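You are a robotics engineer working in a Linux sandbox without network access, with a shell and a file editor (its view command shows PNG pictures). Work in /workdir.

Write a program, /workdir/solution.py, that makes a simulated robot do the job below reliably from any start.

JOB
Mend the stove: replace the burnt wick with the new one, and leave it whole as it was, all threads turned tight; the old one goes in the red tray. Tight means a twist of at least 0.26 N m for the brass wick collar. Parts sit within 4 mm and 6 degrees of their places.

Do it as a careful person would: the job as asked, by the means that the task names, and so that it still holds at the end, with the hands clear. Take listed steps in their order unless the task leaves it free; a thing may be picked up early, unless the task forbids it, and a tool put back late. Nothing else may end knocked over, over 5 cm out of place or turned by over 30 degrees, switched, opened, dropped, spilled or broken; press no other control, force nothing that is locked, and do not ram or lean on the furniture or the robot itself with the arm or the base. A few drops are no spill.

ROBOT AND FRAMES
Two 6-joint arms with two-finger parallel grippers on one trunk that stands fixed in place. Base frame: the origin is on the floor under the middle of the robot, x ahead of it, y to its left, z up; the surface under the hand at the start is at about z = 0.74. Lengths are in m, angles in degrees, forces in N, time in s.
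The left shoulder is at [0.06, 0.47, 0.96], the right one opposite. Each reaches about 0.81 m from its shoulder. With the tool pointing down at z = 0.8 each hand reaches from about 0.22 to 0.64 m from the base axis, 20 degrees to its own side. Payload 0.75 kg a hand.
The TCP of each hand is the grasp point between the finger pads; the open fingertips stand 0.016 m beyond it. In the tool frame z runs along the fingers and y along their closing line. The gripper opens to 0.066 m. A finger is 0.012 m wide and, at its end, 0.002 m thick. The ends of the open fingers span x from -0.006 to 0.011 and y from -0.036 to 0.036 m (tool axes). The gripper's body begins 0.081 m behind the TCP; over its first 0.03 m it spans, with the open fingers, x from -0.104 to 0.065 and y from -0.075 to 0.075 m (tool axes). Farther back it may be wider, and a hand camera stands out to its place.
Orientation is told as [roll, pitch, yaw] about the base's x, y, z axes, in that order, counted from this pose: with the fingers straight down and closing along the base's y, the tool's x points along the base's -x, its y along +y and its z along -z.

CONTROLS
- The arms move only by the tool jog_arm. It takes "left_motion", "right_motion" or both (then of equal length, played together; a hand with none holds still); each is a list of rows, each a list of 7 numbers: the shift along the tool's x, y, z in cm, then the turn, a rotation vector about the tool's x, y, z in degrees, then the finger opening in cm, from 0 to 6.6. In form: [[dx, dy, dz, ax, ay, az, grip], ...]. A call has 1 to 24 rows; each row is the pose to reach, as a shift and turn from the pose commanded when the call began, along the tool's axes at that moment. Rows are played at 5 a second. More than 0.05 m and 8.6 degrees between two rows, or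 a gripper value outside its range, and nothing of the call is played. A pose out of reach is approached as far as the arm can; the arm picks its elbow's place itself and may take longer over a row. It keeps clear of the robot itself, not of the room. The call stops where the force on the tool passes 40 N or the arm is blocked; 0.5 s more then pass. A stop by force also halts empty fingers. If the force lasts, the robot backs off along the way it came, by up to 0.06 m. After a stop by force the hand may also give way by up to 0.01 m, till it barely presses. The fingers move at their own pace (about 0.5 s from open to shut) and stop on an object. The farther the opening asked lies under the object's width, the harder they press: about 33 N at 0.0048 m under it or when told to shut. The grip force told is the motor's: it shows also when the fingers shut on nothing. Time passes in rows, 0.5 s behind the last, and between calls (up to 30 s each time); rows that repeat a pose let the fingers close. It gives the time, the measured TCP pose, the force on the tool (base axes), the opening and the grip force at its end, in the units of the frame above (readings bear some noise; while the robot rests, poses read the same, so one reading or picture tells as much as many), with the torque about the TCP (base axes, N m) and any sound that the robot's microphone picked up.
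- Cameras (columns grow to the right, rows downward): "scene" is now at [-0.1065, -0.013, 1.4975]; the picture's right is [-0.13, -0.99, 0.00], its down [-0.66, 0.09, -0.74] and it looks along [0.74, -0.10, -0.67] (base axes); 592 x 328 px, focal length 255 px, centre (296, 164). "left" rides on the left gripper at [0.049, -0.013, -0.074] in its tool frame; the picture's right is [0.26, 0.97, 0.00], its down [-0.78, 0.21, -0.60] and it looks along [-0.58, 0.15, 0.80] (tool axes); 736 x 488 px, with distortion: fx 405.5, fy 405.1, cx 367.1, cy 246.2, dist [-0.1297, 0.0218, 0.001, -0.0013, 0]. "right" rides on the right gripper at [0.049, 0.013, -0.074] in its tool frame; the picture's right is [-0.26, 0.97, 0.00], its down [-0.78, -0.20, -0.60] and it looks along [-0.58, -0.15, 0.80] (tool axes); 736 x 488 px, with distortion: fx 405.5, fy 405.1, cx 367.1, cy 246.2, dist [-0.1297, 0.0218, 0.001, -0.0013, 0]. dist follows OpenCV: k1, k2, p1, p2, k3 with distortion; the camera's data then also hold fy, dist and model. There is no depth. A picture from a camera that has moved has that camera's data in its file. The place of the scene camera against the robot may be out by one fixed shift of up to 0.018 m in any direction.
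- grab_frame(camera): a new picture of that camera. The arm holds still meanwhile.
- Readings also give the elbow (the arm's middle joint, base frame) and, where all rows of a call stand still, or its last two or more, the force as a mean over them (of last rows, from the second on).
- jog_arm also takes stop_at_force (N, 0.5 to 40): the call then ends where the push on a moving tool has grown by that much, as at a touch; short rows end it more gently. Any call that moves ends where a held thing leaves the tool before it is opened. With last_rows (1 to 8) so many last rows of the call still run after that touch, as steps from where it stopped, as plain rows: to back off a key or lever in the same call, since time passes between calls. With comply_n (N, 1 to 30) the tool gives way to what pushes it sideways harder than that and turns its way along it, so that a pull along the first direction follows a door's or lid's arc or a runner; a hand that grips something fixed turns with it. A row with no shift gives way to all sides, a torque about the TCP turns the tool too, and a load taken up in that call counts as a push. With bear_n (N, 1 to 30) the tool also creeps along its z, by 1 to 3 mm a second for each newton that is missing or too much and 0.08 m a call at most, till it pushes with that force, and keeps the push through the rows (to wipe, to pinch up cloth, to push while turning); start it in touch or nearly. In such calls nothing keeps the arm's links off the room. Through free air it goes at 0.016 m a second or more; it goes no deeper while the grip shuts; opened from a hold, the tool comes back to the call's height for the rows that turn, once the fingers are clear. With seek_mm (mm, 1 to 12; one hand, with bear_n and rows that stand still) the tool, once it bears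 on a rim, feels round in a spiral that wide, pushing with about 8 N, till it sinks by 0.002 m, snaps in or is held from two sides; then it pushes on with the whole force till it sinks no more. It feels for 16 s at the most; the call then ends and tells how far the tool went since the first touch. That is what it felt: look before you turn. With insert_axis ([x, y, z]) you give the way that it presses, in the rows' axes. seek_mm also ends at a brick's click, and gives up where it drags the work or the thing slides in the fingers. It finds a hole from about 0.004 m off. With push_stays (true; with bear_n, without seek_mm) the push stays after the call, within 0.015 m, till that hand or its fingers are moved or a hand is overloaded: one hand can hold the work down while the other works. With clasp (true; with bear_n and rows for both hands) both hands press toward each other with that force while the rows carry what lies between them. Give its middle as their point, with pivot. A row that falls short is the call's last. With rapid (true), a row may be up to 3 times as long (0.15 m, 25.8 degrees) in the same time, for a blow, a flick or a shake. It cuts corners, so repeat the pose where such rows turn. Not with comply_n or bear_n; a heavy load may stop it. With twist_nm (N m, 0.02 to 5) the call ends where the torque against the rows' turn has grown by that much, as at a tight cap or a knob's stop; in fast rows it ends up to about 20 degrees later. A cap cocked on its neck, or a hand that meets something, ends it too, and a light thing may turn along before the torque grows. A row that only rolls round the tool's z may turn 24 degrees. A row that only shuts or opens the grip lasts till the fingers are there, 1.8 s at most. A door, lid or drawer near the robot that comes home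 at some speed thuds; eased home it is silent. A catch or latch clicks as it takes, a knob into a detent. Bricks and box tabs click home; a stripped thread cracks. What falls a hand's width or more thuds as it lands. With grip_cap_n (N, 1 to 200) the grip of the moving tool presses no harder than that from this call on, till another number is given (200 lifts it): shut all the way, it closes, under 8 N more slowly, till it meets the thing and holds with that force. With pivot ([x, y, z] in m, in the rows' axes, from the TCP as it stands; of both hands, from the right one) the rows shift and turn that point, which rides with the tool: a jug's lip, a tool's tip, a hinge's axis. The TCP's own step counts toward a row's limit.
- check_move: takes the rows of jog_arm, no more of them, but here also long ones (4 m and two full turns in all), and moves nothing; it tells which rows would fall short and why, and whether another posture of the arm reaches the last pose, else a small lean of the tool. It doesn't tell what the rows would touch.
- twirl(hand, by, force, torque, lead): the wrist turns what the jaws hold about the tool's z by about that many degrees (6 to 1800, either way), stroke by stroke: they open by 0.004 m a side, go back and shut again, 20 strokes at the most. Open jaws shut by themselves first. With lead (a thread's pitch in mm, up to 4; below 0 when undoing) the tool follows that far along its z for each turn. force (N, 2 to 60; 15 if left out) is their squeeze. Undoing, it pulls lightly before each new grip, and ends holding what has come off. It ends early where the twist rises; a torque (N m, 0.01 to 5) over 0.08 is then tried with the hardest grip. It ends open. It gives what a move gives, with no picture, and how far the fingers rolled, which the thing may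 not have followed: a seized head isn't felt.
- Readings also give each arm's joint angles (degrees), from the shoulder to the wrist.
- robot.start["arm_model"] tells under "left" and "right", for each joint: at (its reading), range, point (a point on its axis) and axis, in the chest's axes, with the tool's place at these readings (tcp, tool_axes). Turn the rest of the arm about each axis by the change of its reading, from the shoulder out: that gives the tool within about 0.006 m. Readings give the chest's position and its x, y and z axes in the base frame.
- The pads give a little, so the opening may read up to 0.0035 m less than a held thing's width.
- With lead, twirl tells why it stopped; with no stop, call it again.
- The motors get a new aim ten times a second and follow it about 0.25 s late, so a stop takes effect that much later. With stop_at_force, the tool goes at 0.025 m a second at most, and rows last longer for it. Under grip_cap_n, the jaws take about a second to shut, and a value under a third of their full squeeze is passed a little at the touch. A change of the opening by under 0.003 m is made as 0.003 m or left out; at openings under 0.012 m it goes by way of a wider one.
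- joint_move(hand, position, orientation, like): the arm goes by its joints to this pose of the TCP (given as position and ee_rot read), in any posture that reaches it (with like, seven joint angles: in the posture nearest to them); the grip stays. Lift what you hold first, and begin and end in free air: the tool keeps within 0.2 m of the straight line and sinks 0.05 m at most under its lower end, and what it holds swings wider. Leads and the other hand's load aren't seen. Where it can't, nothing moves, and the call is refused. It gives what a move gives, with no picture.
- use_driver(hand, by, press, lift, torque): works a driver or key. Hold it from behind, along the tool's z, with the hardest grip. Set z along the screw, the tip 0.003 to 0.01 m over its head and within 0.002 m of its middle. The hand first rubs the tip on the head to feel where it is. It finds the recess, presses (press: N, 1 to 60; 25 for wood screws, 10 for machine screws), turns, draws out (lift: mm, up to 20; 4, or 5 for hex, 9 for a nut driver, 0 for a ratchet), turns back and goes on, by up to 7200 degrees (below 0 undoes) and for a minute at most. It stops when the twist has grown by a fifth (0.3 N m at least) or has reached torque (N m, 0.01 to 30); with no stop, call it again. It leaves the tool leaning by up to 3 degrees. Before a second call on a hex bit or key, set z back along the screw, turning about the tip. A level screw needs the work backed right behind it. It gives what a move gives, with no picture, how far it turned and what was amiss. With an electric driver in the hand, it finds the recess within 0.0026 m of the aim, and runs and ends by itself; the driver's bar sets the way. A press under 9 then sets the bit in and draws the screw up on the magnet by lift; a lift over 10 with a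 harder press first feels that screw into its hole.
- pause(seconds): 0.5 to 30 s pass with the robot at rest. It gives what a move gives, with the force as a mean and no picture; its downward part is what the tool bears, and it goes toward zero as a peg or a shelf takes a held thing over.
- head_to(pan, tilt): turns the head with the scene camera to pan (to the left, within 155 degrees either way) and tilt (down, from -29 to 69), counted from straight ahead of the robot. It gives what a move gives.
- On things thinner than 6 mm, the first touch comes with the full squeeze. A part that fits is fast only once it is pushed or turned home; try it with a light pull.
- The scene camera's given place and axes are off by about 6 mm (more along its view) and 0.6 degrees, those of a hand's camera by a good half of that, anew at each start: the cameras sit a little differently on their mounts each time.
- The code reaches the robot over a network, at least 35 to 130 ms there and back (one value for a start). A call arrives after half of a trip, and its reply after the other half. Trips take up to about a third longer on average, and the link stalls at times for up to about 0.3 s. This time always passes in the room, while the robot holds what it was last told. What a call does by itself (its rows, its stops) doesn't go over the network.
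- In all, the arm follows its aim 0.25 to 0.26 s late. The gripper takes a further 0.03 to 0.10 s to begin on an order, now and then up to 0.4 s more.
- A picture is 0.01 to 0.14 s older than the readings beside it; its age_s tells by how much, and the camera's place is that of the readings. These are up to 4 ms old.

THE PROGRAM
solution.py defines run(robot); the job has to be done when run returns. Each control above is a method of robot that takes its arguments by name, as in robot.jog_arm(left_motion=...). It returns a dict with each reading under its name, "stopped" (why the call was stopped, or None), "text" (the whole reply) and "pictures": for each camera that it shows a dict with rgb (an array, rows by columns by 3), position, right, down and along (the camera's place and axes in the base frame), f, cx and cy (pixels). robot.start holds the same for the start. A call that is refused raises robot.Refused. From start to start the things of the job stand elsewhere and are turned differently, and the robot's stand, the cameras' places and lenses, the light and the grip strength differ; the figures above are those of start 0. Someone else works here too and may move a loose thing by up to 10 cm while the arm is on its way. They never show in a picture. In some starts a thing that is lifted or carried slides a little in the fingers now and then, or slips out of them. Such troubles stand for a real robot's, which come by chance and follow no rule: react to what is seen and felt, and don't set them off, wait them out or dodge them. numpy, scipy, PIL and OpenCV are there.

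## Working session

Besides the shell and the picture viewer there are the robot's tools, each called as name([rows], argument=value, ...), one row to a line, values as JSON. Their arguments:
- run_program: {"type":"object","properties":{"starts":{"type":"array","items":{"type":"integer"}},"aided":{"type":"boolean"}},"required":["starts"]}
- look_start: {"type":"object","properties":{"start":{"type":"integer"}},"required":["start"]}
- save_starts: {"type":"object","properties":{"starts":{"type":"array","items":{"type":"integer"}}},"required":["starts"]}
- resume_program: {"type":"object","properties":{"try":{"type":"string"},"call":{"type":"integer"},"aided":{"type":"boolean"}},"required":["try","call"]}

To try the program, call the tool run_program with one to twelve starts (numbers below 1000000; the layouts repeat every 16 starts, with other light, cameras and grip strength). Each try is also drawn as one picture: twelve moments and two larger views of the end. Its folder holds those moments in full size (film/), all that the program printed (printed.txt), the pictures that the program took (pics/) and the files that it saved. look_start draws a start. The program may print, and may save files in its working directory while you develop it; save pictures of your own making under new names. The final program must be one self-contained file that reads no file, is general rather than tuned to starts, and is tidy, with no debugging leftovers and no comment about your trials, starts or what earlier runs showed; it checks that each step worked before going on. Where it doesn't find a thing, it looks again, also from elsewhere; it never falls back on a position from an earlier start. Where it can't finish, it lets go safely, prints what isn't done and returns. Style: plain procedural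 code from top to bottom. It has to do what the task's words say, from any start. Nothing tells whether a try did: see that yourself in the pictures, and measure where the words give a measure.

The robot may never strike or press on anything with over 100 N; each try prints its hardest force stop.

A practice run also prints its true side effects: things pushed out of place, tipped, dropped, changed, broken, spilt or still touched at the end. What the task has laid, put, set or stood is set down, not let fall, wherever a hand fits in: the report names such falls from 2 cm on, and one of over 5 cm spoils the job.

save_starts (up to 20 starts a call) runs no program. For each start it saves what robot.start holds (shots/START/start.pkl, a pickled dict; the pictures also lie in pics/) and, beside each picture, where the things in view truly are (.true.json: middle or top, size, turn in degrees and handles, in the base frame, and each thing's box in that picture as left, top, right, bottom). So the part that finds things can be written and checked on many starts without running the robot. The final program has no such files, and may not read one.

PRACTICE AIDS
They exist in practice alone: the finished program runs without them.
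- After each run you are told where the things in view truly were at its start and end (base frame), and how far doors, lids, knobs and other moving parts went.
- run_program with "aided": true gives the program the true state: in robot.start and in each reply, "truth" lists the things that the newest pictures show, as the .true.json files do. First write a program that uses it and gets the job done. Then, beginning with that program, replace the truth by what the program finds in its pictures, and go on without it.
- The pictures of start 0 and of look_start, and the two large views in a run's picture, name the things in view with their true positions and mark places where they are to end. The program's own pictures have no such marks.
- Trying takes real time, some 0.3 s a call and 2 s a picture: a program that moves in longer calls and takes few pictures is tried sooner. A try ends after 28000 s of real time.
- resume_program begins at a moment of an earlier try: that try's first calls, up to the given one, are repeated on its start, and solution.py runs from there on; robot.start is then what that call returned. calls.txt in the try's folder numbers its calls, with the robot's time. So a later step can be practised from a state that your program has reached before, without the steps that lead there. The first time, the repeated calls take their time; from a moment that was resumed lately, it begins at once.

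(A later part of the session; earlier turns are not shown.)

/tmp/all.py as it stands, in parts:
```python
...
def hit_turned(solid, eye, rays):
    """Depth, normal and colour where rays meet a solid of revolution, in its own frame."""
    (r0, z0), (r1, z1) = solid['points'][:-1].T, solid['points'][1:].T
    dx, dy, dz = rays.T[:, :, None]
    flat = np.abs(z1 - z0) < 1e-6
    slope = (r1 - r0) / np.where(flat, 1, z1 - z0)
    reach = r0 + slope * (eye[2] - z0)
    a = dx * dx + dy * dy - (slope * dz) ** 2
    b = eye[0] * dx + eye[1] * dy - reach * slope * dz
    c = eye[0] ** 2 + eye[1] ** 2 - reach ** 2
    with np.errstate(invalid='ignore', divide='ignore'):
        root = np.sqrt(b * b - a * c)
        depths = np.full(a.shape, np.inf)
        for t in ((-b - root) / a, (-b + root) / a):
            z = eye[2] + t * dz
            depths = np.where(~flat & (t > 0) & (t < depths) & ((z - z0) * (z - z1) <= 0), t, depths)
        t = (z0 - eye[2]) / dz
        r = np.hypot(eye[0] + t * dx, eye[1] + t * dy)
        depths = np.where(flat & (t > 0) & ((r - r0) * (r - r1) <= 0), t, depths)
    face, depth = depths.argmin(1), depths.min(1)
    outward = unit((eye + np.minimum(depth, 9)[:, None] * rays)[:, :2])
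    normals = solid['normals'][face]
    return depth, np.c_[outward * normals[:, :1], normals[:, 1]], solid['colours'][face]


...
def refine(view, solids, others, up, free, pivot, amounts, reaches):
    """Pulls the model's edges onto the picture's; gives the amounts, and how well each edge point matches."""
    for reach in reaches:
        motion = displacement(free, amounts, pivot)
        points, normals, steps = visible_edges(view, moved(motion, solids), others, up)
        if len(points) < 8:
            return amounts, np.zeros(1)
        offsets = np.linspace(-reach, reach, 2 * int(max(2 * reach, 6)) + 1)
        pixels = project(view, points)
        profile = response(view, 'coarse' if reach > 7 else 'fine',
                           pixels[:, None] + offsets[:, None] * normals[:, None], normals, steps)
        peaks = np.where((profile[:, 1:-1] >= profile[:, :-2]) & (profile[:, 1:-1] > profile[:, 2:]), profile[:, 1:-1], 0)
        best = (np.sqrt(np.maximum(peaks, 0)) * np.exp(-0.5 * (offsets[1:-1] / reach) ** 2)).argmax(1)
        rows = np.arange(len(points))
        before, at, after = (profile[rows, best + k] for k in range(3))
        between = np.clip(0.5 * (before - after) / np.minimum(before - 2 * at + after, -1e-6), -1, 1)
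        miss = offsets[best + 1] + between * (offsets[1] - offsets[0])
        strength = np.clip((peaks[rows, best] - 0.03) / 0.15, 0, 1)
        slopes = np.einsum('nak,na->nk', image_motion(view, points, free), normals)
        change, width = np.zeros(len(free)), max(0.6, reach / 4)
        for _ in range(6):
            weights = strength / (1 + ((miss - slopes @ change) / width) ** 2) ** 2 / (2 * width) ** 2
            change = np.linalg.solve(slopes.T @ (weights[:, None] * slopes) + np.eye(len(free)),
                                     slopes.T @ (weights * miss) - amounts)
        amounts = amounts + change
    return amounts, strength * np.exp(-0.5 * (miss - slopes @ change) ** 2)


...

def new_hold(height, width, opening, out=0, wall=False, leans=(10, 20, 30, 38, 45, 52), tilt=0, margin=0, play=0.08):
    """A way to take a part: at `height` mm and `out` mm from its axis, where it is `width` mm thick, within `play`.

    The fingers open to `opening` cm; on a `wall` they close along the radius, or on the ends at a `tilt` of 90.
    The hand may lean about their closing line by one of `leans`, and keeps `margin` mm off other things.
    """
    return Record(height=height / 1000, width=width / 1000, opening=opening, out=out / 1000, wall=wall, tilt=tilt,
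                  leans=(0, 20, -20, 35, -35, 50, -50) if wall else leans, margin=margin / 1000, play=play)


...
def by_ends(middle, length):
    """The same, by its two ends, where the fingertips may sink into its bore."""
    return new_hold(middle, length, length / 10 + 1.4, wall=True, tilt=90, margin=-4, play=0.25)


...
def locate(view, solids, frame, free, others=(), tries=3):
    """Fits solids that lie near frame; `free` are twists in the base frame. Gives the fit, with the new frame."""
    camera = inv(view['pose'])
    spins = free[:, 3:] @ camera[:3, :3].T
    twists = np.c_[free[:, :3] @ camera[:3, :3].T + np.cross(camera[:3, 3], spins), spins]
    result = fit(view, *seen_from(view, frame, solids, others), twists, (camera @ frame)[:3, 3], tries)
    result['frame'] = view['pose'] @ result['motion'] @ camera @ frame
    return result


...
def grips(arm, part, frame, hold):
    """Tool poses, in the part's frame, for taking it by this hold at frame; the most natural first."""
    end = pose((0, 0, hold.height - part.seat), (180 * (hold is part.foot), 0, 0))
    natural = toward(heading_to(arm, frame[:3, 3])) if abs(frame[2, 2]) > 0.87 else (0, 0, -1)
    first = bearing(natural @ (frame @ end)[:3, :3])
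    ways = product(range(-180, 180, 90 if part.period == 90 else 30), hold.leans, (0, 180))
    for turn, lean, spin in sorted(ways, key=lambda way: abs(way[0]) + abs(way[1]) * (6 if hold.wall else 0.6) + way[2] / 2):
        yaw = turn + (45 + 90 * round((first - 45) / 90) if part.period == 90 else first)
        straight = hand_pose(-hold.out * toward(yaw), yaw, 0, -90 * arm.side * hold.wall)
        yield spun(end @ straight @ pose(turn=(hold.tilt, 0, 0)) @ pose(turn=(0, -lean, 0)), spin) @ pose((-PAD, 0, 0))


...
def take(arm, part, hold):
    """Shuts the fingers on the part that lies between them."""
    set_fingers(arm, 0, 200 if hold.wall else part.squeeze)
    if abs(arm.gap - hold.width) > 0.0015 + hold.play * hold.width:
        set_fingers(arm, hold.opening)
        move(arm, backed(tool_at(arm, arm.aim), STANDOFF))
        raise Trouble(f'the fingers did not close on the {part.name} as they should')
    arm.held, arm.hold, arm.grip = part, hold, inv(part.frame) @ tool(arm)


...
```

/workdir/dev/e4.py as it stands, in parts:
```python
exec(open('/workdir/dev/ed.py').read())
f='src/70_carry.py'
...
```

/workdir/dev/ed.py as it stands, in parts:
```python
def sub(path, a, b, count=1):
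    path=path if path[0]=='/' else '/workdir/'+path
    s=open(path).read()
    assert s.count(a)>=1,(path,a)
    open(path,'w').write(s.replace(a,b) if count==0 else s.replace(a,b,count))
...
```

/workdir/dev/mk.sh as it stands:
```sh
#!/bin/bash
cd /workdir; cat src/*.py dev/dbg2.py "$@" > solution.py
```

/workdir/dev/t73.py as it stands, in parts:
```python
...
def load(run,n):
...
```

```bash
cd /workdir; export OMP_NUM_THREADS=1 OPENBLAS_NUM_THREADS=1; cat > /tmp/e.py <<'EOF'
exec(open('/workdir/dev/ed.py').read())
import re,glob
V='/workdir/src/20_vis.py';T='/workdir/src/30_things.py';S='/workdir/src/60_see.py';P='/workdir/src/65_plan.py';C='/workdir/src/70_carry.py'
sub(V,"        root = np.sqrt(b * b - a * c)","        radical = np.sqrt(b * b - a * c)")
sub(V,"((-b - root) / a, (-b + root) / a)","((-b - radical) / a, (-b + radical) / a)")
sub(V,"        peaks = np.where((profile[:, 1:-1] >= profile[:, :-2]) & (profile[:, 1:-1] > profile[:, 2:]), profile[:, 1:-1], 0)",
"        inner = profile[:, 1:-1]\n        peaks = np.where((inner >= profile[:, :-2]) & (inner > profile[:, 2:]), inner, 0)")
s=open(T).read();s=re.sub(r'\bacross\(','crosswise(',s);s=s.replace('play=0.08','slack=0.08').replace('play=play','slack=slack').replace('play=0.25','slack=0.25').replace("mm thick, within `play`.","mm thick, with some `slack`.")
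s=s.replace("margin=0, slack=0.08):","margin=0, slack=0.08):");open(T,'w').write(s)
sub(C,"hold.play","hold.slack")
sub(S,"""    spins = free[:, 3:] @ camera[:3, :3].T
    twists = np.c_[free[:, :3] @ camera[:3, :3].T + np.cross(camera[:3, 3], spins), spins]""","""    turns = free[:, 3:] @ camera[:3, :3].T
    twists = np.c_[free[:, :3] @ camera[:3, :3].T + np.cross(camera[:3, 3], turns), turns]""")
sub(P,"""    ways = product(range(-180, 180, 90 if part.period == 90 else 30), hold.leans, (0, 180))
    for turn, lean, spin in sorted(ways, key=lambda way: abs(way[0]) + abs(way[1]) * (6 if hold.wall else 0.6) + way[2] / 2):
""","""    ways = product(range(-180, 180, 90 if part.period == 90 else 30), hold.leans, (0, 180))
    costs = 1, 6 if hold.wall else 0.6, 0.5
    for turn, lean, spin in sorted(ways, key=lambda way: np.abs(way) @ costs):
""")
for f in sorted(glob.glob('/workdir/src/*.py')):
    s=open(f).read().strip('\n')+'\n'+('' if '80_' in f else '\n\n');open(f,'w').write(s)
EOF
python /tmp/e.py; cat src/*.py > /tmp/all.py; awk 'length>120{print FILENAME": "FNR": "length}' src/*.py; python dev/lint.py /tmp/all.py; sed -n '/^def new_hold/,/^def new_part/p' src/30_things.py; grep -n 'crosswise' src/30_things.py
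```

```text
unused top ['run']
attrs never read set()
def new_hold(height, width, opening, out=0, wall=False, leans=(10, 20, 30, 38, 45, 52), tilt=0, margin=0, slack=0.08):
    """A way to take a part: at `height` mm and `out` mm from its axis, where it is `width` mm thick, with some `slack`.

    The fingers open to `opening` cm; on a `wall` they close along the radius, or on the ends at a `tilt` of 90.
    The hand may lean about their closing line by one of `leans`, and keeps `margin` mm off other things.
    """
    return Record(height=height / 1000, width=width / 1000, opening=opening, out=out / 1000, wall=wall, tilt=tilt,
                  leans=(0, 20, -20, 35, -35, 50, -50) if wall else leans, margin=margin / 1000, slack=slack)


def crosswise(height, width, opening):
    """A last resort for shifting a round part that lies awkwardly: across it, from any side."""
    return new_hold(height, width, opening, leans=(90, 70, 110, 52, 128, 35, 145), margin=-4)


def by_ends(middle, length):
    """The same, by its two ends, where the fingertips may sink into its bore."""
    return new_hold(middle, length, length / 10 + 1.4, wall=True, tilt=90, margin=-4, slack=0.25)


def new_part(thing, guide, entry, top, foot, lying=(), squeeze=200):
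62:def crosswise(height, width, opening):
86:                 [crosswise(78, 43.5, 6.0), crosswise(110, 38.6, 5.4), by_ends(98, 45)], squeeze=20)
90:                        [crosswise(74, 57, 6.6), crosswise(102, 46.3, 6.0), by_ends(89.5, 50)])
92:                          new_hold(139, 43.7, 6.2), new_hold(101, 13.6, 4.0, leans=steep), [crosswise(135, 43.7, 5.8)])
95:                      new_hold(58, 8.5, 3.2, out=35.5, wall=True), [crosswise(136, 56.6, 6.6)], squeeze=20)
```

```bash
cd /workdir; export OMP_NUM_THREADS=1 OPENBLAS_NUM_THREADS=1; bash dev/mk.sh; (timeout 500 python dev/sim.py 3 > /tmp/s0.txt 2>&1 & timeout 500 python dev/sim.py 15 > /tmp/s1.txt 2>&1; wait); tail -5 /tmp/s0.txt /tmp/s1.txt | cut -c1-200
```

```text
tail: option used in invalid context -- 5
```

```bash
cd /workdir; for f in /tmp/s0.txt /tmp/s1.txt; do tail -n 5 $f | cut -c1-200; done; cat src/*.py > solution.py; wc solution.py; grep -n 'open(\|pickle\|truth' solution.py
```

```text
The stove is mended.
3 t 622 calls 252 looks 68 cpu 14 rest:l0 plat:l0 chim:l0 cone:l15 spre:l10 wick:l30 wick:l10 coll:l0 spre:l10 cone:l15 chim:l0 plat:l0 rest:l0
The stove is mended.
15 t 625 calls 254 looks 68 cpu 13 rest:l0 plat:l0 chim:l0 cone:l15 spre:l10 wick:l10 wick:l38 coll:l0 spre:l10 cone:l15 chim:l0 plat:l0 rest:l0
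 2102 12647 99481 solution.py
```

run_program(starts=[40,41,42,43,44,45,46,47,48,49,50,51], aided=false)

```text
start 40: the program ran to its end; ended at 882 s after 430 calls; force stops 0; side effects: none; picture: runs/034_start40/film.png
truly, at the start (base frame, m): new wick middle [0.348, 0.071, 0.763], turned -36.0 degrees; flame spreader middle [0.55, 0.3, 0.86], turned -90.0 degrees; burner cone middle [0.55, 0.3, 0.844], turned -90.0 degrees; stove chimney middle [0.55, 0.3, 0.85], turned -90.0 degrees; stove top plate middle [0.55, 0.3, 0.902], turned -90.0 degrees; iron pan rest middle [0.55, 0.3, 0.913], turned -90.0 degrees; stove scrap top [0.552, 0.035, 0.744], turned -113.0 degrees; red tray middle [0.552, 0.035, 0.755], turned -113.0 degrees; paraffin stove tank middle [0.538, 0.301, 0.799], turned -90.0 degrees
truly, at the end (base frame, m): flame spreader middle [0.54, 0.295, 0.86], turned -100.0 degrees; burner cone middle [0.543, 0.295, 0.844], turned -102.0 degrees; stove chimney middle [0.543, 0.294, 0.85], turned -96.0 degrees; stove top plate middle [0.543, 0.294, 0.902], turned -98.0 degrees; iron pan rest middle [0.542, 0.295, 0.913], turned -98.0 degrees; burnt wick middle [0.552, 0.033, 0.767], turned -110.0 degrees; stove scrap top [0.553, 0.033, 0.744], turned -113.0 degrees; paraffin stove tank middle [0.53, 0.297, 0.799], turned -100.0 degrees
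Trying again: the red tray is not where it was.
The stove is mended.

start 41: the program ran to its end; ended at 886 s after 211 calls; force stops 0; side effects: none; picture: runs/034_start41/film.png
truly, at the start (base frame, m): new wick middle [0.398, 0.026, 0.763], turned 147.0 degrees; flame spreader middle [0.55, 0.2, 0.86], turned -90.0 degrees; burner cone middle [0.55, 0.2, 0.844], turned -90.0 degrees; stove chimney middle [0.55, 0.2, 0.85], turned -90.0 degrees; stove top plate middle [0.55, 0.2, 0.902], turned -90.0 degrees; iron pan rest middle [0.55, 0.2, 0.913], turned -90.0 degrees; stove scrap top [0.581, 0.015, 0.744], turned 88.0 degrees; red tray middle [0.581, 0.015, 0.755], turned 88.0 degrees; paraffin stove tank middle [0.538, 0.201, 0.799], turned -90.0 degrees
truly, at the end (base frame, m): new wick middle [0.398, 0.026, 0.763], turned 147.0 degrees; flame spreader middle [0.393, 0.286, 0.76], turned -90.0 degrees; burner cone middle [0.464, 0.379, 0.781], turned -75.0 degrees; stove chimney middle [0.401, 0.602, 0.794], turned -26.0 degrees; stove top plate middle [0.62, 0.681, 0.75], turned -39.0 degrees; iron pan rest middle [0.646, 0.382, 0.754], turned -46.0 degrees; brass wick collar middle [0.361, 0.188, 0.765], turned -69.0 degrees; burnt wick middle [0.32, 0.084, 0.763], turned -142.0 degrees; stove scrap top [0.581, 0.015, 0.744], turned 88.0 degrees; paraffin stove tank middle [0.539, 0.201, 0.799], turned -90.0 degrees
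Trying again: the red tray is not where it was.
Trying again: the burnt wick cannot be taken where it seems to be.
Trying again: the burnt wick cannot be taken where it seems to be.
Trying again: the burnt wick cannot be taken where it seems to be.
Trying again: the burnt wick cannot be taken where it seems to be.
Trying again: the burnt wick cannot be taken where it seems to be.
Trying again: the burnt wick cannot be taken where it seems to be.
Trying again: the burnt wick cannot be taken where it seems to be.
Trying again: the burnt wick cannot be taken where it seems to be.
Trying again: the burnt wick cannot be taken where it seems to be.
Trying again: the burnt wick cannot be taken where it seems to be.
Trying again: the burnt wick cannot be taken where it seems to be.
Trying again: the burnt wick cannot be taken where it seems to be.
Trying again: the burnt wick cannot be taken where it seems to be.
Trying again: the burnt wick cannot be taken where it seems to be.
Stopped: the burnt wick could not be brought to its place.
Not done: putting the burnt wick in the red tray, fitting the new wick, screwing the collar tight, putting the stove together.

start 42: the program ran to its end; ended at 1008 s after 476 calls; force stops 0; side effects: none; picture: runs/034_start42/film.png
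truly, at the start (base frame, m): new wick middle [0.398, -0.048, 0.763], turned 166.0 degrees; flame spreader middle [0.55, 0.25, 0.86], turned -90.0 degrees; burner cone middle [0.55, 0.25, 0.844], turned -90.0 degrees; stove chimney middle [0.55, 0.25, 0.85], turned -90.0 degrees; stove top plate middle [0.55, 0.25, 0.902], turned -90.0 degrees; iron pan rest middle [0.55, 0.25, 0.913], turned -90.0 degrees; stove scrap top [0.527, -0.009, 0.744], turned -120.0 degrees; red tray middle [0.527, -0.009, 0.755], turned -120.0 degrees; paraffin stove tank middle [0.538, 0.251, 0.799], turned -90.0 degrees
truly, at the end (base frame, m): flame spreader middle [0.547, 0.25, 0.86], turned -91.0 degrees; burner cone middle [0.546, 0.252, 0.844], turned -92.0 degrees; stove chimney middle [0.546, 0.252, 0.85], turned -96.0 degrees; stove top plate middle [0.547, 0.252, 0.902], turned -100.0 degrees; iron pan rest middle [0.547, 0.253, 0.913], turned -96.0 degrees; burnt wick middle [0.527, -0.01, 0.767], turned -115.0 degrees; stove scrap top [0.528, -0.011, 0.744], turned -120.0 degrees; paraffin stove tank middle [0.536, 0.253, 0.799], turned -98.0 degrees
Trying again: the new wick is not where it should be.
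The stove is mended.

start 43: the program ran to its end; ended at 934 s after 456 calls; force stops 0; side effects: none; picture: runs/034_start43/film.png
truly, at the start (base frame, m): new wick middle [0.413, -0.036, 0.763], turned -50.0 degrees; flame spreader middle [0.55, 0.2, 0.86], turned -90.0 degrees; burner cone middle [0.55, 0.2, 0.844], turned -90.0 degrees; stove chimney middle [0.55, 0.2, 0.85], turned -90.0 degrees; stove top plate middle [0.55, 0.2, 0.902], turned -90.0 degrees; iron pan rest middle [0.55, 0.2, 0.913], turned -90.0 degrees; stove scrap top [0.583, -0.153, 0.744], turned -79.0 degrees; paraffin stove tank middle [0.539, 0.201, 0.799], turned -90.0 degrees; red tray middle [0.583, -0.153, 0.755], turned -79.0 degrees
truly, at the end (base frame, m): flame spreader middle [0.547, 0.199, 0.86], turned -95.0 degrees; burner cone middle [0.548, 0.199, 0.844], turned -93.0 degrees; stove chimney middle [0.547, 0.2, 0.85], turned -95.0 degrees; stove top plate middle [0.547, 0.201, 0.902], turned -94.0 degrees; iron pan rest middle [0.546, 0.201, 0.913], turned -94.0 degrees; burnt wick middle [0.576, -0.151, 0.767], turned -152.0 degrees; stove scrap top [0.583, -0.152, 0.744], turned -79.0 degrees; paraffin stove tank middle [0.536, 0.202, 0.799], turned -96.0 degrees
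Trying again: the wick collar is not where it should be.
The stove is mended.

start 44: the program ran to its end; ended at 962 s after 465 calls; force stops 0; side effects: none; picture: runs/034_start44/film.png
truly, at the start (base frame, m): new wick middle [0.529, -0.108, 0.763], turned -30.0 degrees; flame spreader middle [0.55, 0.15, 0.86], turned -90.0 degrees; burner cone middle [0.55, 0.15, 0.844], turned -90.0 degrees; stove chimney middle [0.55, 0.15, 0.85], turned -90.0 degrees; stove top plate middle [0.55, 0.15, 0.902], turned -90.0 degrees; iron pan rest middle [0.55, 0.15, 0.913], turned -90.0 degrees; stove scrap top [0.373, -0.14, 0.744], turned 45.0 degrees; red tray middle [0.373, -0.14, 0.755], turned 45.0 degrees; paraffin stove tank middle [0.539, 0.151, 0.799], turned -90.0 degrees
truly, at the end (base frame, m): flame spreader middle [0.547, 0.148, 0.86], turned -91.0 degrees; burner cone middle [0.547, 0.151, 0.844], turned -91.0 degrees; stove chimney middle [0.547, 0.151, 0.85], turned -91.0 degrees; stove top plate middle [0.546, 0.151, 0.902], turned -88.0 degrees; iron pan rest middle [0.545, 0.151, 0.913], turned -90.0 degrees; burnt wick middle [0.38, -0.146, 0.767], turned -116.0 degrees; stove scrap top [0.374, -0.142, 0.744], turned 44.0 degrees
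The stove is mended.

start 45: the program ran to its end; ended at 904 s after 429 calls; force stops 0; side effects: none; picture: runs/034_start45/film.png
truly, at the start (base frame, m): new wick middle [0.582, 0.096, 0.763], turned 59.0 degrees; flame spreader middle [0.55, 0.25, 0.86], turned -90.0 degrees; burner cone middle [0.55, 0.25, 0.844], turned -90.0 degrees; stove chimney middle [0.55, 0.25, 0.85], turned -90.0 degrees; stove top plate middle [0.55, 0.25, 0.902], turned -90.0 degrees; iron pan rest middle [0.55, 0.25, 0.913], turned -90.0 degrees; stove scrap top [0.377, 0.055, 0.744], turned -91.0 degrees; red tray middle [0.377, 0.055, 0.755], turned -91.0 degrees; paraffin stove tank middle [0.538, 0.251, 0.799], turned -90.0 degrees
truly, at the end (base frame, m): flame spreader middle [0.551, 0.25, 0.86], turned -89.0 degrees; burner cone middle [0.551, 0.249, 0.844], turned -90.0 degrees; stove chimney middle [0.549, 0.25, 0.85], turned -90.0 degrees; stove top plate middle [0.549, 0.251, 0.902], turned -91.0 degrees; iron pan rest middle [0.548, 0.252, 0.913], turned -89.0 degrees; burnt wick middle [0.377, 0.055, 0.767], turned -120.0 degrees; stove scrap top [0.378, 0.055, 0.744], turned -91.0 degrees; paraffin stove tank middle [0.539, 0.251, 0.799], turned -90.0 degrees
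Trying again: the red tray is not where it was.
The stove is mended.

start 46: the program ran to its end; ended at 875 s after 420 calls; force stops 0; side effects: none; picture: runs/034_start46/film.png
truly, at the start (base frame, m): new wick middle [0.506, 0.081, 0.763], turned -32.0 degrees; flame spreader middle [0.55, 0.3, 0.86], turned -90.0 degrees; burner cone middle [0.55, 0.3, 0.844], turned -90.0 degrees; stove chimney middle [0.55, 0.3, 0.85], turned -90.0 degrees; stove top plate middle [0.55, 0.3, 0.902], turned -90.0 degrees; iron pan rest middle [0.55, 0.3, 0.913], turned -90.0 degrees; stove scrap top [0.351, 0.054, 0.744], turned -48.0 degrees; red tray middle [0.351, 0.054, 0.755], turned -48.0 degrees
truly, at the end (base frame, m): flame spreader middle [0.54, 0.297, 0.86], turned -95.0 degrees; burner cone middle [0.54, 0.298, 0.844], turned -97.0 degrees; stove chimney middle [0.541, 0.297, 0.85], turned -95.0 degrees; stove top plate middle [0.541, 0.297, 0.902], turned -95.0 degrees; iron pan rest middle [0.54, 0.297, 0.913], turned -96.0 degrees; burnt wick middle [0.349, 0.05, 0.767], turned -125.0 degrees; stove scrap top [0.351, 0.054, 0.744], turned -48.0 degrees; paraffin stove tank middle [0.529, 0.299, 0.799], turned -96.0 degrees
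The stove is mended.

start 47: the program ran to its end; ended at 944 s after 484 calls; force stops 0; side effects: none; picture: runs/034_start47/film.png
truly, at the start (base frame, m): new wick middle [0.612, 0.061, 0.763], turned -50.0 degrees; flame spreader middle [0.6, 0.25, 0.86], turned -90.0 degrees; burner cone middle [0.6, 0.25, 0.844], turned -90.0 degrees; stove chimney middle [0.6, 0.25, 0.85], turned -90.0 degrees; stove top plate middle [0.6, 0.25, 0.902], turned -90.0 degrees; iron pan rest middle [0.6, 0.25, 0.913], turned -90.0 degrees; stove scrap top [0.388, 0.103, 0.744], turned 79.0 degrees; red tray middle [0.388, 0.103, 0.755], turned 79.0 degrees; paraffin stove tank middle [0.589, 0.251, 0.799], turned -90.0 degrees
truly, at the end (base frame, m): flame spreader middle [0.598, 0.249, 0.86], turned -92.0 degrees; burner cone middle [0.598, 0.249, 0.844], turned -92.0 degrees; stove chimney middle [0.597, 0.249, 0.85], turned -92.0 degrees; stove top plate middle [0.597, 0.25, 0.902], turned -91.0 degrees; iron pan rest middle [0.596, 0.25, 0.913], turned -91.0 degrees; burnt wick middle [0.39, 0.101, 0.767], turned -119.0 degrees; stove scrap top [0.389, 0.102, 0.744], turned 79.0 degrees; paraffin stove tank middle [0.588, 0.251, 0.799], turned -92.0 degrees
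The stove is mended.

start 48: the program ran to its end; ended at 988 s after 479 calls; force stops 0; side effects: none; picture: runs/034_start48/film.png
truly, at the start (base frame, m): new wick middle [0.382, 0.047, 0.763], turned -6.0 degrees; stove chimney middle [0.55, 0.15, 0.85], turned -90.0 degrees; stove top plate middle [0.55, 0.15, 0.902], turned -90.0 degrees; iron pan rest middle [0.55, 0.15, 0.913], turned -90.0 degrees; stove scrap top [0.544, -0.225, 0.744], turned -123.0 degrees; red tray middle [0.544, -0.225, 0.755], turned -123.0 degrees
truly, at the end (base frame, m): flame spreader middle [0.551, 0.149, 0.86], turned -89.0 degrees; burner cone middle [0.549, 0.15, 0.844], turned -88.0 degrees; stove chimney middle [0.551, 0.15, 0.85], turned -87.0 degrees; stove top plate middle [0.551, 0.15, 0.902], turned -86.0 degrees; iron pan rest middle [0.552, 0.149, 0.913], turned -88.0 degrees; burnt wick middle [0.544, -0.226, 0.767], turned -155.0 degrees; stove scrap top [0.544, -0.225, 0.744], turned -123.0 degrees; red tray middle [0.544, -0.225, 0.755], turned -123.0 degrees
The stove is mended.

start 49: the program ran to its end; ended at 873 s after 430 calls; force stops 0; side effects: none; picture: runs/034_start49/film.png
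truly, at the start (base frame, m): new wick middle [0.537, 0.062, 0.763], turned 105.0 degrees; flame spreader middle [0.55, 0.25, 0.86], turned -90.0 degrees; burner cone middle [0.55, 0.25, 0.844], turned -90.0 degrees; stove chimney middle [0.55, 0.25, 0.85], turned -90.0 degrees; stove top plate middle [0.55, 0.25, 0.902], turned -90.0 degrees; iron pan rest middle [0.55, 0.25, 0.913], turned -90.0 degrees; stove scrap top [0.359, -0.046, 0.744], turned -51.0 degrees; red tray middle [0.359, -0.046, 0.755], turned -51.0 degrees; paraffin stove tank middle [0.538, 0.251, 0.799], turned -90.0 degrees
truly, at the end (base frame, m): flame spreader middle [0.551, 0.249, 0.86], turned -91.0 degrees; burner cone middle [0.55, 0.25, 0.844], turned -90.0 degrees; stove chimney middle [0.551, 0.25, 0.85], turned -89.0 degrees; stove top plate middle [0.551, 0.25, 0.902], turned -91.0 degrees; iron pan rest middle [0.551, 0.251, 0.913], turned -91.0 degrees; burnt wick middle [0.361, -0.049, 0.767], turned -126.0 degrees; stove scrap top [0.36, -0.047, 0.744], turned -51.0 degrees; paraffin stove tank middle [0.538, 0.251, 0.799], turned -91.0 degrees
Trying again: the fingers did not close on the top plate as they should.
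Trying again: the top plate is not where it should be.
The stove is mended.

start 50: the program ran to its end; ended at 945 s after 448 calls; force stops 0; side effects: none; picture: runs/034_start50/film.png
truly, at the start (base frame, m): new wick middle [0.328, 0.069, 0.763], turned 120.0 degrees; flame spreader middle [0.55, 0.25, 0.86], turned -90.0 degrees; burner cone middle [0.55, 0.25, 0.844], turned -90.0 degrees; stove chimney middle [0.55, 0.25, 0.85], turned -90.0 degrees; stove top plate middle [0.55, 0.25, 0.902], turned -90.0 degrees; iron pan rest middle [0.55, 0.25, 0.913], turned -90.0 degrees; stove scrap top [0.533, 0.032, 0.744], turned 96.0 degrees; paraffin stove tank middle [0.539, 0.251, 0.799], turned -90.0 degrees; red tray middle [0.533, 0.032, 0.755], turned 96.0 degrees
truly, at the end (base frame, m): flame spreader middle [0.549, 0.25, 0.86], turned -88.0 degrees; burner cone middle [0.548, 0.249, 0.844], turned -86.0 degrees; stove chimney middle [0.548, 0.25, 0.85], turned -90.0 degrees; stove top plate middle [0.548, 0.25, 0.902], turned -93.0 degrees; iron pan rest middle [0.547, 0.249, 0.913], turned -89.0 degrees; burnt wick middle [0.534, 0.03, 0.767], turned -103.0 degrees; stove scrap top [0.535, 0.03, 0.744], turned 96.0 degrees; paraffin stove tank middle [0.538, 0.251, 0.799], turned -90.0 degrees
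Trying again: the chimney slipped out of the fingers.
Trying again: the red tray is not where it was.
Trying again: the pan rest is not where it should be.
The stove is mended.

start 51: the program ran to its end; ended at 926 s after 465 calls; force stops 0; side effects: none; picture: runs/034_start51/film.png
truly, at the start (base frame, m): new wick middle [0.313, 0.023, 0.763], turned 125.0 degrees; flame spreader middle [0.55, 0.2, 0.86], turned -90.0 degrees; burner cone middle [0.55, 0.2, 0.844], turned -90.0 degrees; stove chimney middle [0.55, 0.2, 0.85], turned -90.0 degrees; stove top plate middle [0.55, 0.2, 0.902], turned -90.0 degrees; iron pan rest middle [0.55, 0.2, 0.913], turned -90.0 degrees; stove scrap top [0.536, -0.007, 0.744], turned -55.0 degrees; red tray middle [0.536, -0.007, 0.755], turned -55.0 degrees; paraffin stove tank middle [0.539, 0.201, 0.799], turned -90.0 degrees
truly, at the end (base frame, m): flame spreader middle [0.547, 0.199, 0.86], turned -91.0 degrees; burner cone middle [0.547, 0.198, 0.844], turned -87.0 degrees; stove chimney middle [0.549, 0.2, 0.85], turned -88.0 degrees; stove top plate middle [0.548, 0.201, 0.902], turned -90.0 degrees; iron pan rest middle [0.548, 0.201, 0.913], turned -90.0 degrees; burnt wick middle [0.537, -0.008, 0.767], turned -112.0 degrees; stove scrap top [0.535, -0.007, 0.744], turned -55.0 degrees
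The stove is mended.
```

View /workdir/runs/034_start41/film.png

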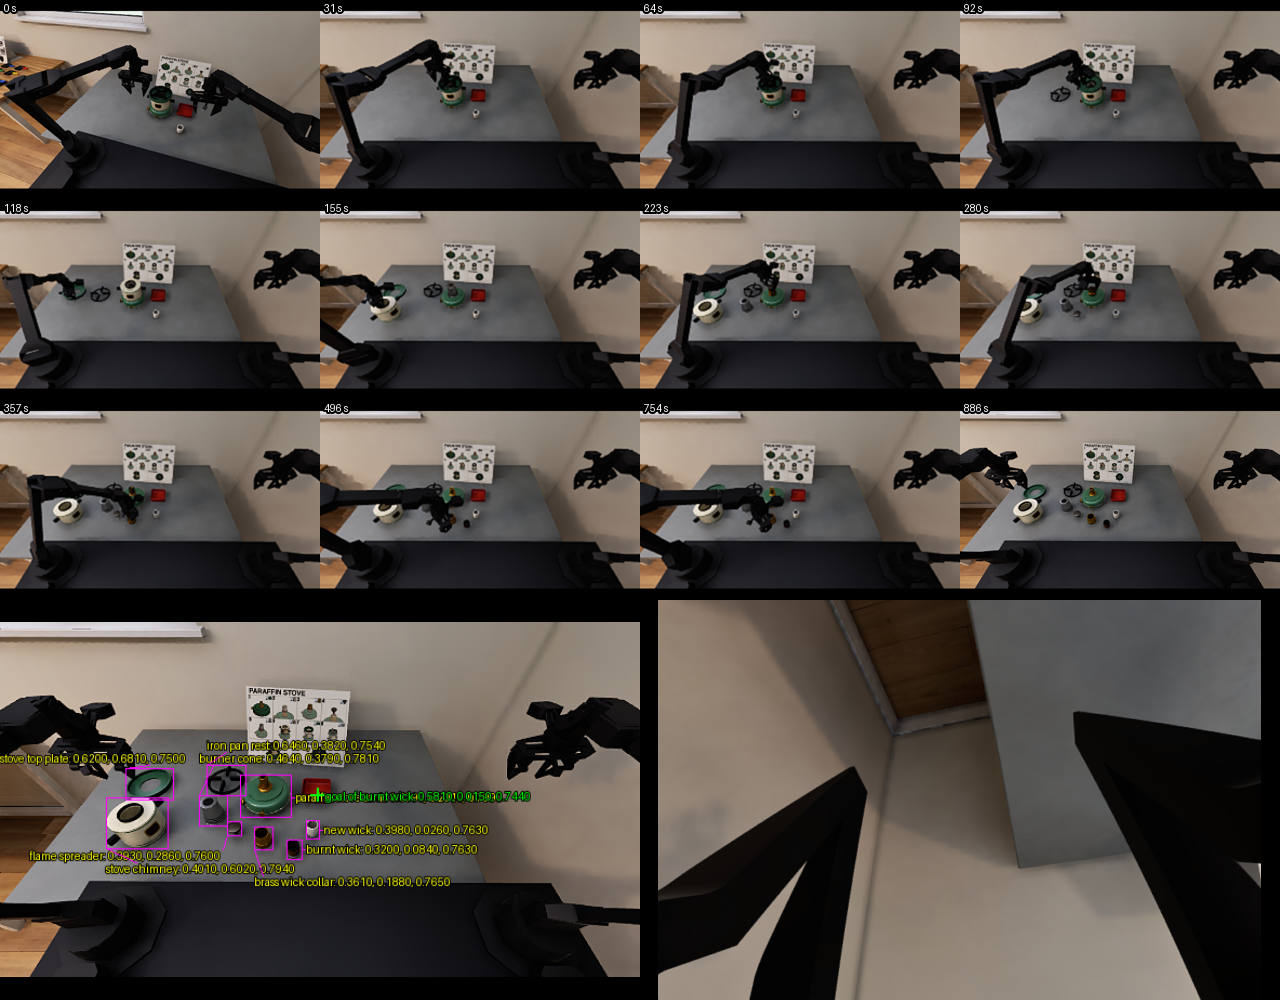

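```bash
cd /workdir; cat dev/t40.py; python - <<'EOF'
import pickle,glob
for run in ('024_start24','024_start16','024_start22'):
    fs=sorted(glob.glob(f'/workdir/runs/{run}/v/*.pkl'))
    for f in (fs[0],fs[-2]):
        d=pickle.load(open(f,'rb'));print(f)
        for k,x in d['truth'].items():
            if 'goal' in k or 'tank' in k or 'centre' not in x: print('  ',x)
EOF
```

```text
"""planning coverage for fallen parts"""
exec(open('/workdir/dev/lib.py').read())
rng=np.random.default_rng(int(sys.argv[1]))
for trial in range(int(sys.argv[2])):
    s=rng.integers(16)
    st=pickle.load(open(f'/workdir/shots/{s}/start.pkl','rb'))
    T={x['name']:x for x in json.load(open(glob.glob(f'/workdir/shots/{s}/**/*scene*.true.json',recursive=True)[0]))['things']}
    vars(world).update(table=0.74,near_edge=0.22,far_edge=0.76,parks={})
    world.arms={h:new_arm(st,h) for h in('left','right')};world.worker=world.arms['left'];describe_things();w=world
    for th,n in((w.tank,'stove chimney'),(w.tray,'stove scrap'),(w.new_wick,'new wick')):
        shift_pile(th,pose([*T[n].get('centre',T[n].get('top'))[:2],0.74]));th.known=True
    for p in [w.spreader,w.collar]+w.covers[1:]: choose_park(p)
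    order=w.covers[::-1]+[w.collar,w.old_wick]
    k=rng.integers(int(sys.argv[3]) if len(sys.argv)>3 else 0,7);part=order[k]
    for p in order[:k]: p.on=None;p.frame=w.parks.pop(p).frame
    dest=w.parks[part].frame[:3,3] if part in w.parks else w.tray.frame[:3,3]
    part.on=None;part.fallen=True;ways=attitudes(part)
    way=ways[1] if len(ways)==2 or rng.random()<0.3 else ways[rng.integers(2,len(ways))]
    for _ in range(1000):
        pl=w.tank.frame[:3,3]+rng.random()*(dest-w.tank.frame[:3,3])+np.r_[rng.normal(0,0.07,2),0]
        f=pose(pl)@way
        P=apply(f,part.points[1:])
        if on_table(pl) and pl[0]<0.68 and norm((P-w.tank.frame[:3,3])[:,:2],axis=1).min()>0.087 and cdist(P,obstacles(part)).min()>0.004 and all(norm((P-t.frame[:3,3])[:,:2],axis=1).min()>min(t.radius,0.07 if t in(w.chimney,w.tank) else 1) for t in w.things if t is not part): break
    part.frame=f;base=part.guide if rng.random()<0.5 and part is not w.old_wick else (w.tray if part is w.old_wick else choose_park(part))
    t=time.time();o=f'{s} {part.name:14} at {(middle_of(part)[:2]*1000).round()} tilt {tilt_of(f):.0f} to {bearing(f[:,2])-heading_to(w.worker,pl):.0f} base {base.name}: '
    try:
        arm,hold,grip=choose_pick(part,base)
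        if not plan_pick(part,part.frame,base):
            fr=plan_shift(part,[(arm,hold,grip)])[1]
            o+=f"SHIFT {arm.name} {('side','ends')[part.lying.index(hold)] if hold in part.lying else 'top' if hold is part.top else 'foot'} wl {180-tilt_of(f@grip):.0f} to {fr[:2,3].round(2)} wl {180-tilt_of(fr@grip):.0f}; "
            part.frame=f=fr;arm,hold,grip=choose_pick(part,base)
        o+=f"{arm.name} {'foot' if hold is part.foot else 'top'} lean {min(tilt_of(grip),180-tilt_of(grip)):.0f} wl {180-tilt_of(f@grip):.0f} q {posture(arm,f@grip)[3:].round()}"
        if hold is part.foot:
            fr,g2=plan_hand_over(arm,part,grip);tk=other_arm(arm)
            o+=f" HO {apply(fr,(0,0,part.height/2)).round(2)} qg {posture(arm,fr@grip).round()} qt {posture(tk,fr@g2).round()}"
            arm,grip=tk,g2;part.frame=fr
        arm.held=part
        for stop in chain([base],stopovers(part,base)):
            goal=placement(arm,part,stop,grip,0.002 if stop.solids else SPARE)
            if goal is not None: o+=f" -> {stop.name} {'' if stop is base else 'via'} {goal[:2,3].round(2)} wl {180-tilt_of(goal@grip):.0f}";break
        else: o+=' NO STOP'
    except (GiveUp,Trouble) as e:
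        part.known=True;o+='GIVEUP '+str([len(list(picks(part,f,h))) for h in (*part.lying,part.top,part.foot)])
        near=min((t for t in w.things if t is not part),key=lambda t:cdist([middle_of(part)],apply(t.frame,t.points)).min())
        o+=f" near {near.name} {cdist([middle_of(part)],apply(near.frame,near.points)).min()*1000:.0f}"
        a=w.worker;gs=[g for h in (*part.lying,part.top,part.foot) for g in [(h,g) for g in grips(a,part,f,h)] if tilt_of(f@g[1])>120]
        gs=[(h,g) for h,g in gs if reachable(a,f@g,SPARE) and reachable(a,backed(f@g,STANDOFF),SPARE)]
        sf=[shortfall(a,posture(a,f@g),h.opening,obstacles(part),0) for h,g in gs]
        s0=[shortfall(a,posture(a,f@g),h.opening,np.zeros((1,3)),0) for h,g in gs]
        o+=f" reach {len(gs)} short {min(sf,default=9)*1000:.0f} bare {min(s0,default=9)*1000:.0f} headroom {headroom(part,f)*1000:.0f}"
    print(o,f'{time.time()-t:.0f}s',flush=True)
/workdir/runs/024_start24/v/001.pkl
   {'name': 'stove scrap', 'top': [0.552, 0.035, 0.744], 'size': [0.104, 0.104], 'yaw': -113.0}
   {'name': 'paraffin stove tank', 'centre': [0.538, 0.301, 0.799], 'size': [0.174, 0.195, 0.118], 'yaw': -90.0, 'tilt': 0, 'foot_top_z': [0.74, 0.858]}
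/workdir/runs/024_start24/v/070.pkl
   {'name': 'stove scrap', 'top': [0.554, 0.032, 0.744], 'size': [0.104, 0.104], 'yaw': -113.0}
   {'name': 'paraffin stove tank', 'centre': [0.539, 0.301, 0.799], 'size': [0.174, 0.195, 0.118], 'yaw': -90.0, 'tilt': 0, 'foot_top_z': [0.74, 0.858]}
/workdir/runs/024_start16/v/001.pkl
   {'name': 'stove scrap', 'top': [0.544, -0.225, 0.744], 'size': [0.104, 0.104], 'yaw': -123.0}
/workdir/runs/024_start16/v/075.pkl
   {'name': 'stove scrap', 'top': [0.546, -0.224, 0.744], 'size': [0.104, 0.104], 'yaw': -123.0}
   {'name': 'paraffin stove tank', 'centre': [0.539, 0.151, 0.799], 'size': [0.174, 0.195, 0.118], 'yaw': -91.0, 'tilt': 0, 'foot_top_z': [0.74, 0.858]}
/workdir/runs/024_start22/v/001.pkl
   {'name': 'stove scrap', 'top': [0.536, -0.078, 0.744], 'size': [0.104, 0.104], 'yaw': -57.0}
/workdir/runs/024_start22/v/068.pkl
   {'name': 'stove scrap', 'top': [0.537, -0.078, 0.744], 'size': [0.104, 0.104], 'yaw': -57.0}
   {'name': 'paraffin stove tank', 'centre': [0.535, 0.198, 0.799], 'size': [0.174, 0.195, 0.118], 'yaw': -95.0, 'tilt': 0, 'foot_top_z': [0.74, 0.858]}
```

```bash
cd /workdir; export OMP_NUM_THREADS=1 OPENBLAS_NUM_THREADS=1; cat > dev/t73.py <<'EOF'
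exec(open('/workdir/dev/lib.py').read())
for s in range(16):
    T={x['name']:x for x in json.load(open(glob.glob(f'/workdir/shots/{s}/**/*scene*.true.json',recursive=True)[0]))['things']}
    t=np.array(T['stove scrap']['top'][:2]);w=np.array(T['new wick']['centre'][:2])
    print(s,T['stove chimney']['centre'][:2],'tray',t,round(norm(t-(0.06,0.47)),3),round(norm(t-(0.06,-0.47)),3),'wick',w,round(norm(w-(0.06,0.47)),3),round(norm(w-(0.06,-0.47)),3))
EOF
python dev/t73.py; grep -n 'burnt wick' runs/024_start25/dbg.txt | cut -c1-200 | head -30; ls runs/034_start41/pics | wc -l; sed -n 160,200p runs/034_start41/calls.txt | cut -c1-150
```

```text
0 [0.55, 0.15] tray [ 0.544 -0.225] 0.847 0.542 wick [0.382 0.047] 0.532 0.609
1 [0.55, 0.25] tray [ 0.359 -0.046] 0.596 0.519 wick [0.537 0.062] 0.628 0.715
2 [0.55, 0.25] tray [0.533 0.032] 0.645 0.69 wick [0.328 0.069] 0.482 0.602
3 [0.55, 0.2] tray [ 0.536 -0.007] 0.674 0.664 wick [0.313 0.023] 0.514 0.554
4 [0.55, 0.3] tray [ 0.604 -0.051] 0.753 0.687 wick [0.459 0.044] 0.584 0.651
5 [0.55, 0.3] tray [0.547 0.028] 0.658 0.697 wick [0.387 0.225] 0.409 0.768
6 [0.55, 0.2] tray [ 0.536 -0.078] 0.726 0.617 wick [0.599 0.053] 0.681 0.751
7 [0.55, 0.25] tray [ 0.575 -0.007] 0.702 0.693 wick [0.387 0.021] 0.555 0.59
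8 [0.55, 0.3] tray [0.552 0.035] 0.657 0.705 wick [0.348 0.071] 0.492 0.613
9 [0.55, 0.2] tray [0.581 0.015] 0.692 0.712 wick [0.398 0.026] 0.558 0.6
10 [0.55, 0.25] tray [ 0.527 -0.009] 0.669 0.656 wick [ 0.398 -0.048] 0.619 0.541
11 [0.55, 0.2] tray [ 0.583 -0.153] 0.813 0.612 wick [ 0.413 -0.036] 0.617 0.559
12 [0.55, 0.15] tray [ 0.373 -0.14 ] 0.686 0.455 wick [ 0.529 -0.108] 0.744 0.592
13 [0.55, 0.25] tray [0.377 0.055] 0.522 0.613 wick [0.582 0.096] 0.642 0.77
14 [0.55, 0.3] tray [0.351 0.054] 0.508 0.599 wick [0.506 0.081] 0.592 0.709
15 [0.6, 0.25] tray [0.388 0.103] 0.492 0.66 wick [0.612 0.061] 0.687 0.766
298:try_to_bring(burnt wick,red tray,30.0) [call 151 t 333 real 519]
299:  plan_pick(burnt wick,red tray) -> left top lean 45 world lean 45 q [ 20.  33.  95.  61.  31. -85.] cpu 27
300:  pick_up(left,burnt wick,hold,.) [call 151 t 333 real 520]
304:    observe(.,burnt wick,.,.,{'least': 0.27}) -> True sh 0.79 n 132 moved [-0.   0.  -0.1] [ 0.2  0.3 -0. ] at [550.3 202.4 814.3] tilt 0.4 yaw -90.0 truth d=[ 1.  2. -1.] tilt 0 yaw -90.0
335:    observe(.,burnt wick,.,.,{'least': 0.27}) -> True sh 0.90 n 69 moved [ 0.1 -0.   0. ] [-0.  -0.1 -0. ] at [583.7  15.2 743.6] tilt 0.3 yaw -71.9 truth d=[ 1.  1. -0.] tilt 0 yaw -73.0
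336:  in_place burnt wick red tray True [ 0.1 -0.   0. ] [-0.  -0.1 17.8]
337:  in_place burnt wick red tray True [ 0.1 -0.   0. ] [-0.  -0.1 17.8]
102
160 352.9 s grab_frame
161 355.0 s jog_arm
162 357.2 s jog_arm
163 358.2 s jog_arm
164 359.8 s jog_arm
165 362.4 s jog_arm
166 362.4 s grab_frame
167 366.6 s jog_arm
168 366.7 s grab_frame
169 368.9 s jog_arm
170 371.4 s jog_arm
171 373.2 s jog_arm
172 375.0 s jog_arm
173 377.0 s jog_arm
174 380.8 s jog_arm
175 384.7 s jog_arm
176 384.8 s grab_frame
177 419.4 s jog_arm
178 419.5 s grab_frame
179 421.6 s jog_arm
180 423.8 s jog_arm
181 424.8 s jog_arm
182 426.4 s jog_arm
183 429.0 s jog_arm
184 429.1 s grab_frame
185 463.3 s jog_arm
186 463.4 s grab_frame
187 495.5 s jog_arm
188 495.6 s grab_frame
189 527.8 s jog_arm
190 527.9 s grab_frame
191 560.1 s jog_arm
192 560.2 s grab_frame
193 592.4 s jog_arm
194 592.5 s grab_frame
195 624.6 s jog_arm
196 624.7 s grab_frame
197 656.9 s jog_arm
198 657.0 s grab_frame
199 689.4 s jog_arm
200 689.5 s grab_frame
```

```bash
cd /workdir; export OMP_NUM_THREADS=1 OPENBLAS_NUM_THREADS=1; grep -c 'red tray is not' runs/02[3456]*/printed.txt | grep -v ':0'; ls runs/034_start41/pics | grep png | tr '\n' ' '; bash dev/mk.sh
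```

```text
runs/026_start32/printed.txt:1
000_left.png 000_right.png 000_scene.png 005_scene.png 008_left.png 010_left.png 013_left.png 016_left.png 018_left.png 022_left.png 025_left.png 037_left.png 046_left.png 049_left.png 062_left.png 069_left.png 072_left.png 086_left.png 094_left.png 096_left.png 099_left.png 111_left.png 120_left.png 122_left.png 132_left.png 138_left.png 141_left.png 147_left.png 159_left.png 168_left.png 181_left.png 190_left.png 194_left.png 201_left.png 203_left.png 212_left.png 215_left.png 221_left.png 224_left.png 227_left.png 230_left.png 233_left.png 236_left.png 239_left.png 241_left.png 244_left.png 246_left.png 249_left.png 251_left.png 254_left.png 256_left.png 
```

run_program(starts=[41,40], aided=true)

```text
start 41: the program ran to its end; ended at 876 s after 205 calls; force stops 0; side effects: none; picture: runs/035_start41/film.png
truly, at the start (base frame, m): new wick middle [0.398, 0.026, 0.763], turned 147.0 degrees; flame spreader middle [0.55, 0.2, 0.86], turned -90.0 degrees; burner cone middle [0.55, 0.2, 0.844], turned -90.0 degrees; stove chimney middle [0.55, 0.2, 0.85], turned -90.0 degrees; stove top plate middle [0.55, 0.2, 0.902], turned -90.0 degrees; iron pan rest middle [0.55, 0.2, 0.913], turned -90.0 degrees; stove scrap top [0.581, 0.015, 0.744], turned 88.0 degrees; red tray middle [0.581, 0.015, 0.755], turned 88.0 degrees; paraffin stove tank middle [0.538, 0.201, 0.799], turned -90.0 degrees
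truly, at the end (base frame, m): new wick middle [0.398, 0.026, 0.763], turned 147.0 degrees; flame spreader middle [0.392, 0.287, 0.76], turned -90.0 degrees; burner cone middle [0.464, 0.379, 0.781], turned -74.0 degrees; stove chimney middle [0.399, 0.6, 0.794], turned -29.0 degrees; stove top plate middle [0.619, 0.682, 0.75], turned -37.0 degrees; iron pan rest middle [0.599, 0.47, 0.754], turned -45.0 degrees; brass wick collar middle [0.363, 0.188, 0.765], turned -58.0 degrees; burnt wick middle [0.321, 0.085, 0.763], turned -140.0 degrees; stove scrap top [0.581, 0.015, 0.744], turned 88.0 degrees; paraffin stove tank middle [0.538, 0.201, 0.799], turned -90.0 degrees
Trying again: the red tray is not where it was.
Trying again: the burnt wick cannot be taken where it seems to be.
Trying again: the burnt wick cannot be taken where it seems to be.
Trying again: the burnt wick cannot be taken where it seems to be.
Trying again: the burnt wick cannot be taken where it seems to be.
Trying again: the burnt wick cannot be taken where it seems to be.
Trying again: the burnt wick cannot be taken where it seems to be.
Trying again: the burnt wick cannot be taken where it seems to be.
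Trying again: the burnt wick cannot be taken where it seems to be.
Trying again: the burnt wick cannot be taken where it seems to be.
Trying again: the burnt wick cannot be taken where it seems to be.
Trying again: the burnt wick cannot be taken where it seems to be.
Trying again: the burnt wick cannot be taken where it seems to be.
Trying again: the burnt wick cannot be taken where it seems to be.
Trying again: the burnt wick cannot be taken where it seems to be.
Stopped: the burnt wick could not be brought to its place.
Not done: putting the burnt wick in the red tray, fitting the new wick, screwing the collar tight, putting the stove together.

start 40: the program ran to its end; ended at 824 s after 408 calls; force stops 0; side effects: none; picture: runs/035_start40/film.png
truly, at the start (base frame, m): new wick middle [0.348, 0.071, 0.763], turned -36.0 degrees; flame spreader middle [0.55, 0.3, 0.86], turned -90.0 degrees; burner cone middle [0.55, 0.3, 0.844], turned -90.0 degrees; stove chimney middle [0.55, 0.3, 0.85], turned -90.0 degrees; stove top plate middle [0.55, 0.3, 0.902], turned -90.0 degrees; iron pan rest middle [0.55, 0.3, 0.913], turned -90.0 degrees; stove scrap top [0.552, 0.035, 0.744], turned -113.0 degrees; red tray middle [0.552, 0.035, 0.755], turned -113.0 degrees; paraffin stove tank middle [0.538, 0.301, 0.799], turned -90.0 degrees
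truly, at the end (base frame, m): flame spreader middle [0.55, 0.3, 0.86], turned -90.0 degrees; burner cone middle [0.548, 0.301, 0.844], turned -91.0 degrees; stove chimney middle [0.549, 0.299, 0.85], turned -90.0 degrees; stove top plate middle [0.549, 0.3, 0.902], turned -89.0 degrees; iron pan rest middle [0.549, 0.3, 0.913], turned -89.0 degrees; burnt wick middle [0.552, 0.032, 0.767], turned -118.0 degrees; stove scrap top [0.553, 0.034, 0.744], turned -113.0 degrees; paraffin stove tank middle [0.538, 0.301, 0.799], turned -91.0 degrees
The stove is mended.
```

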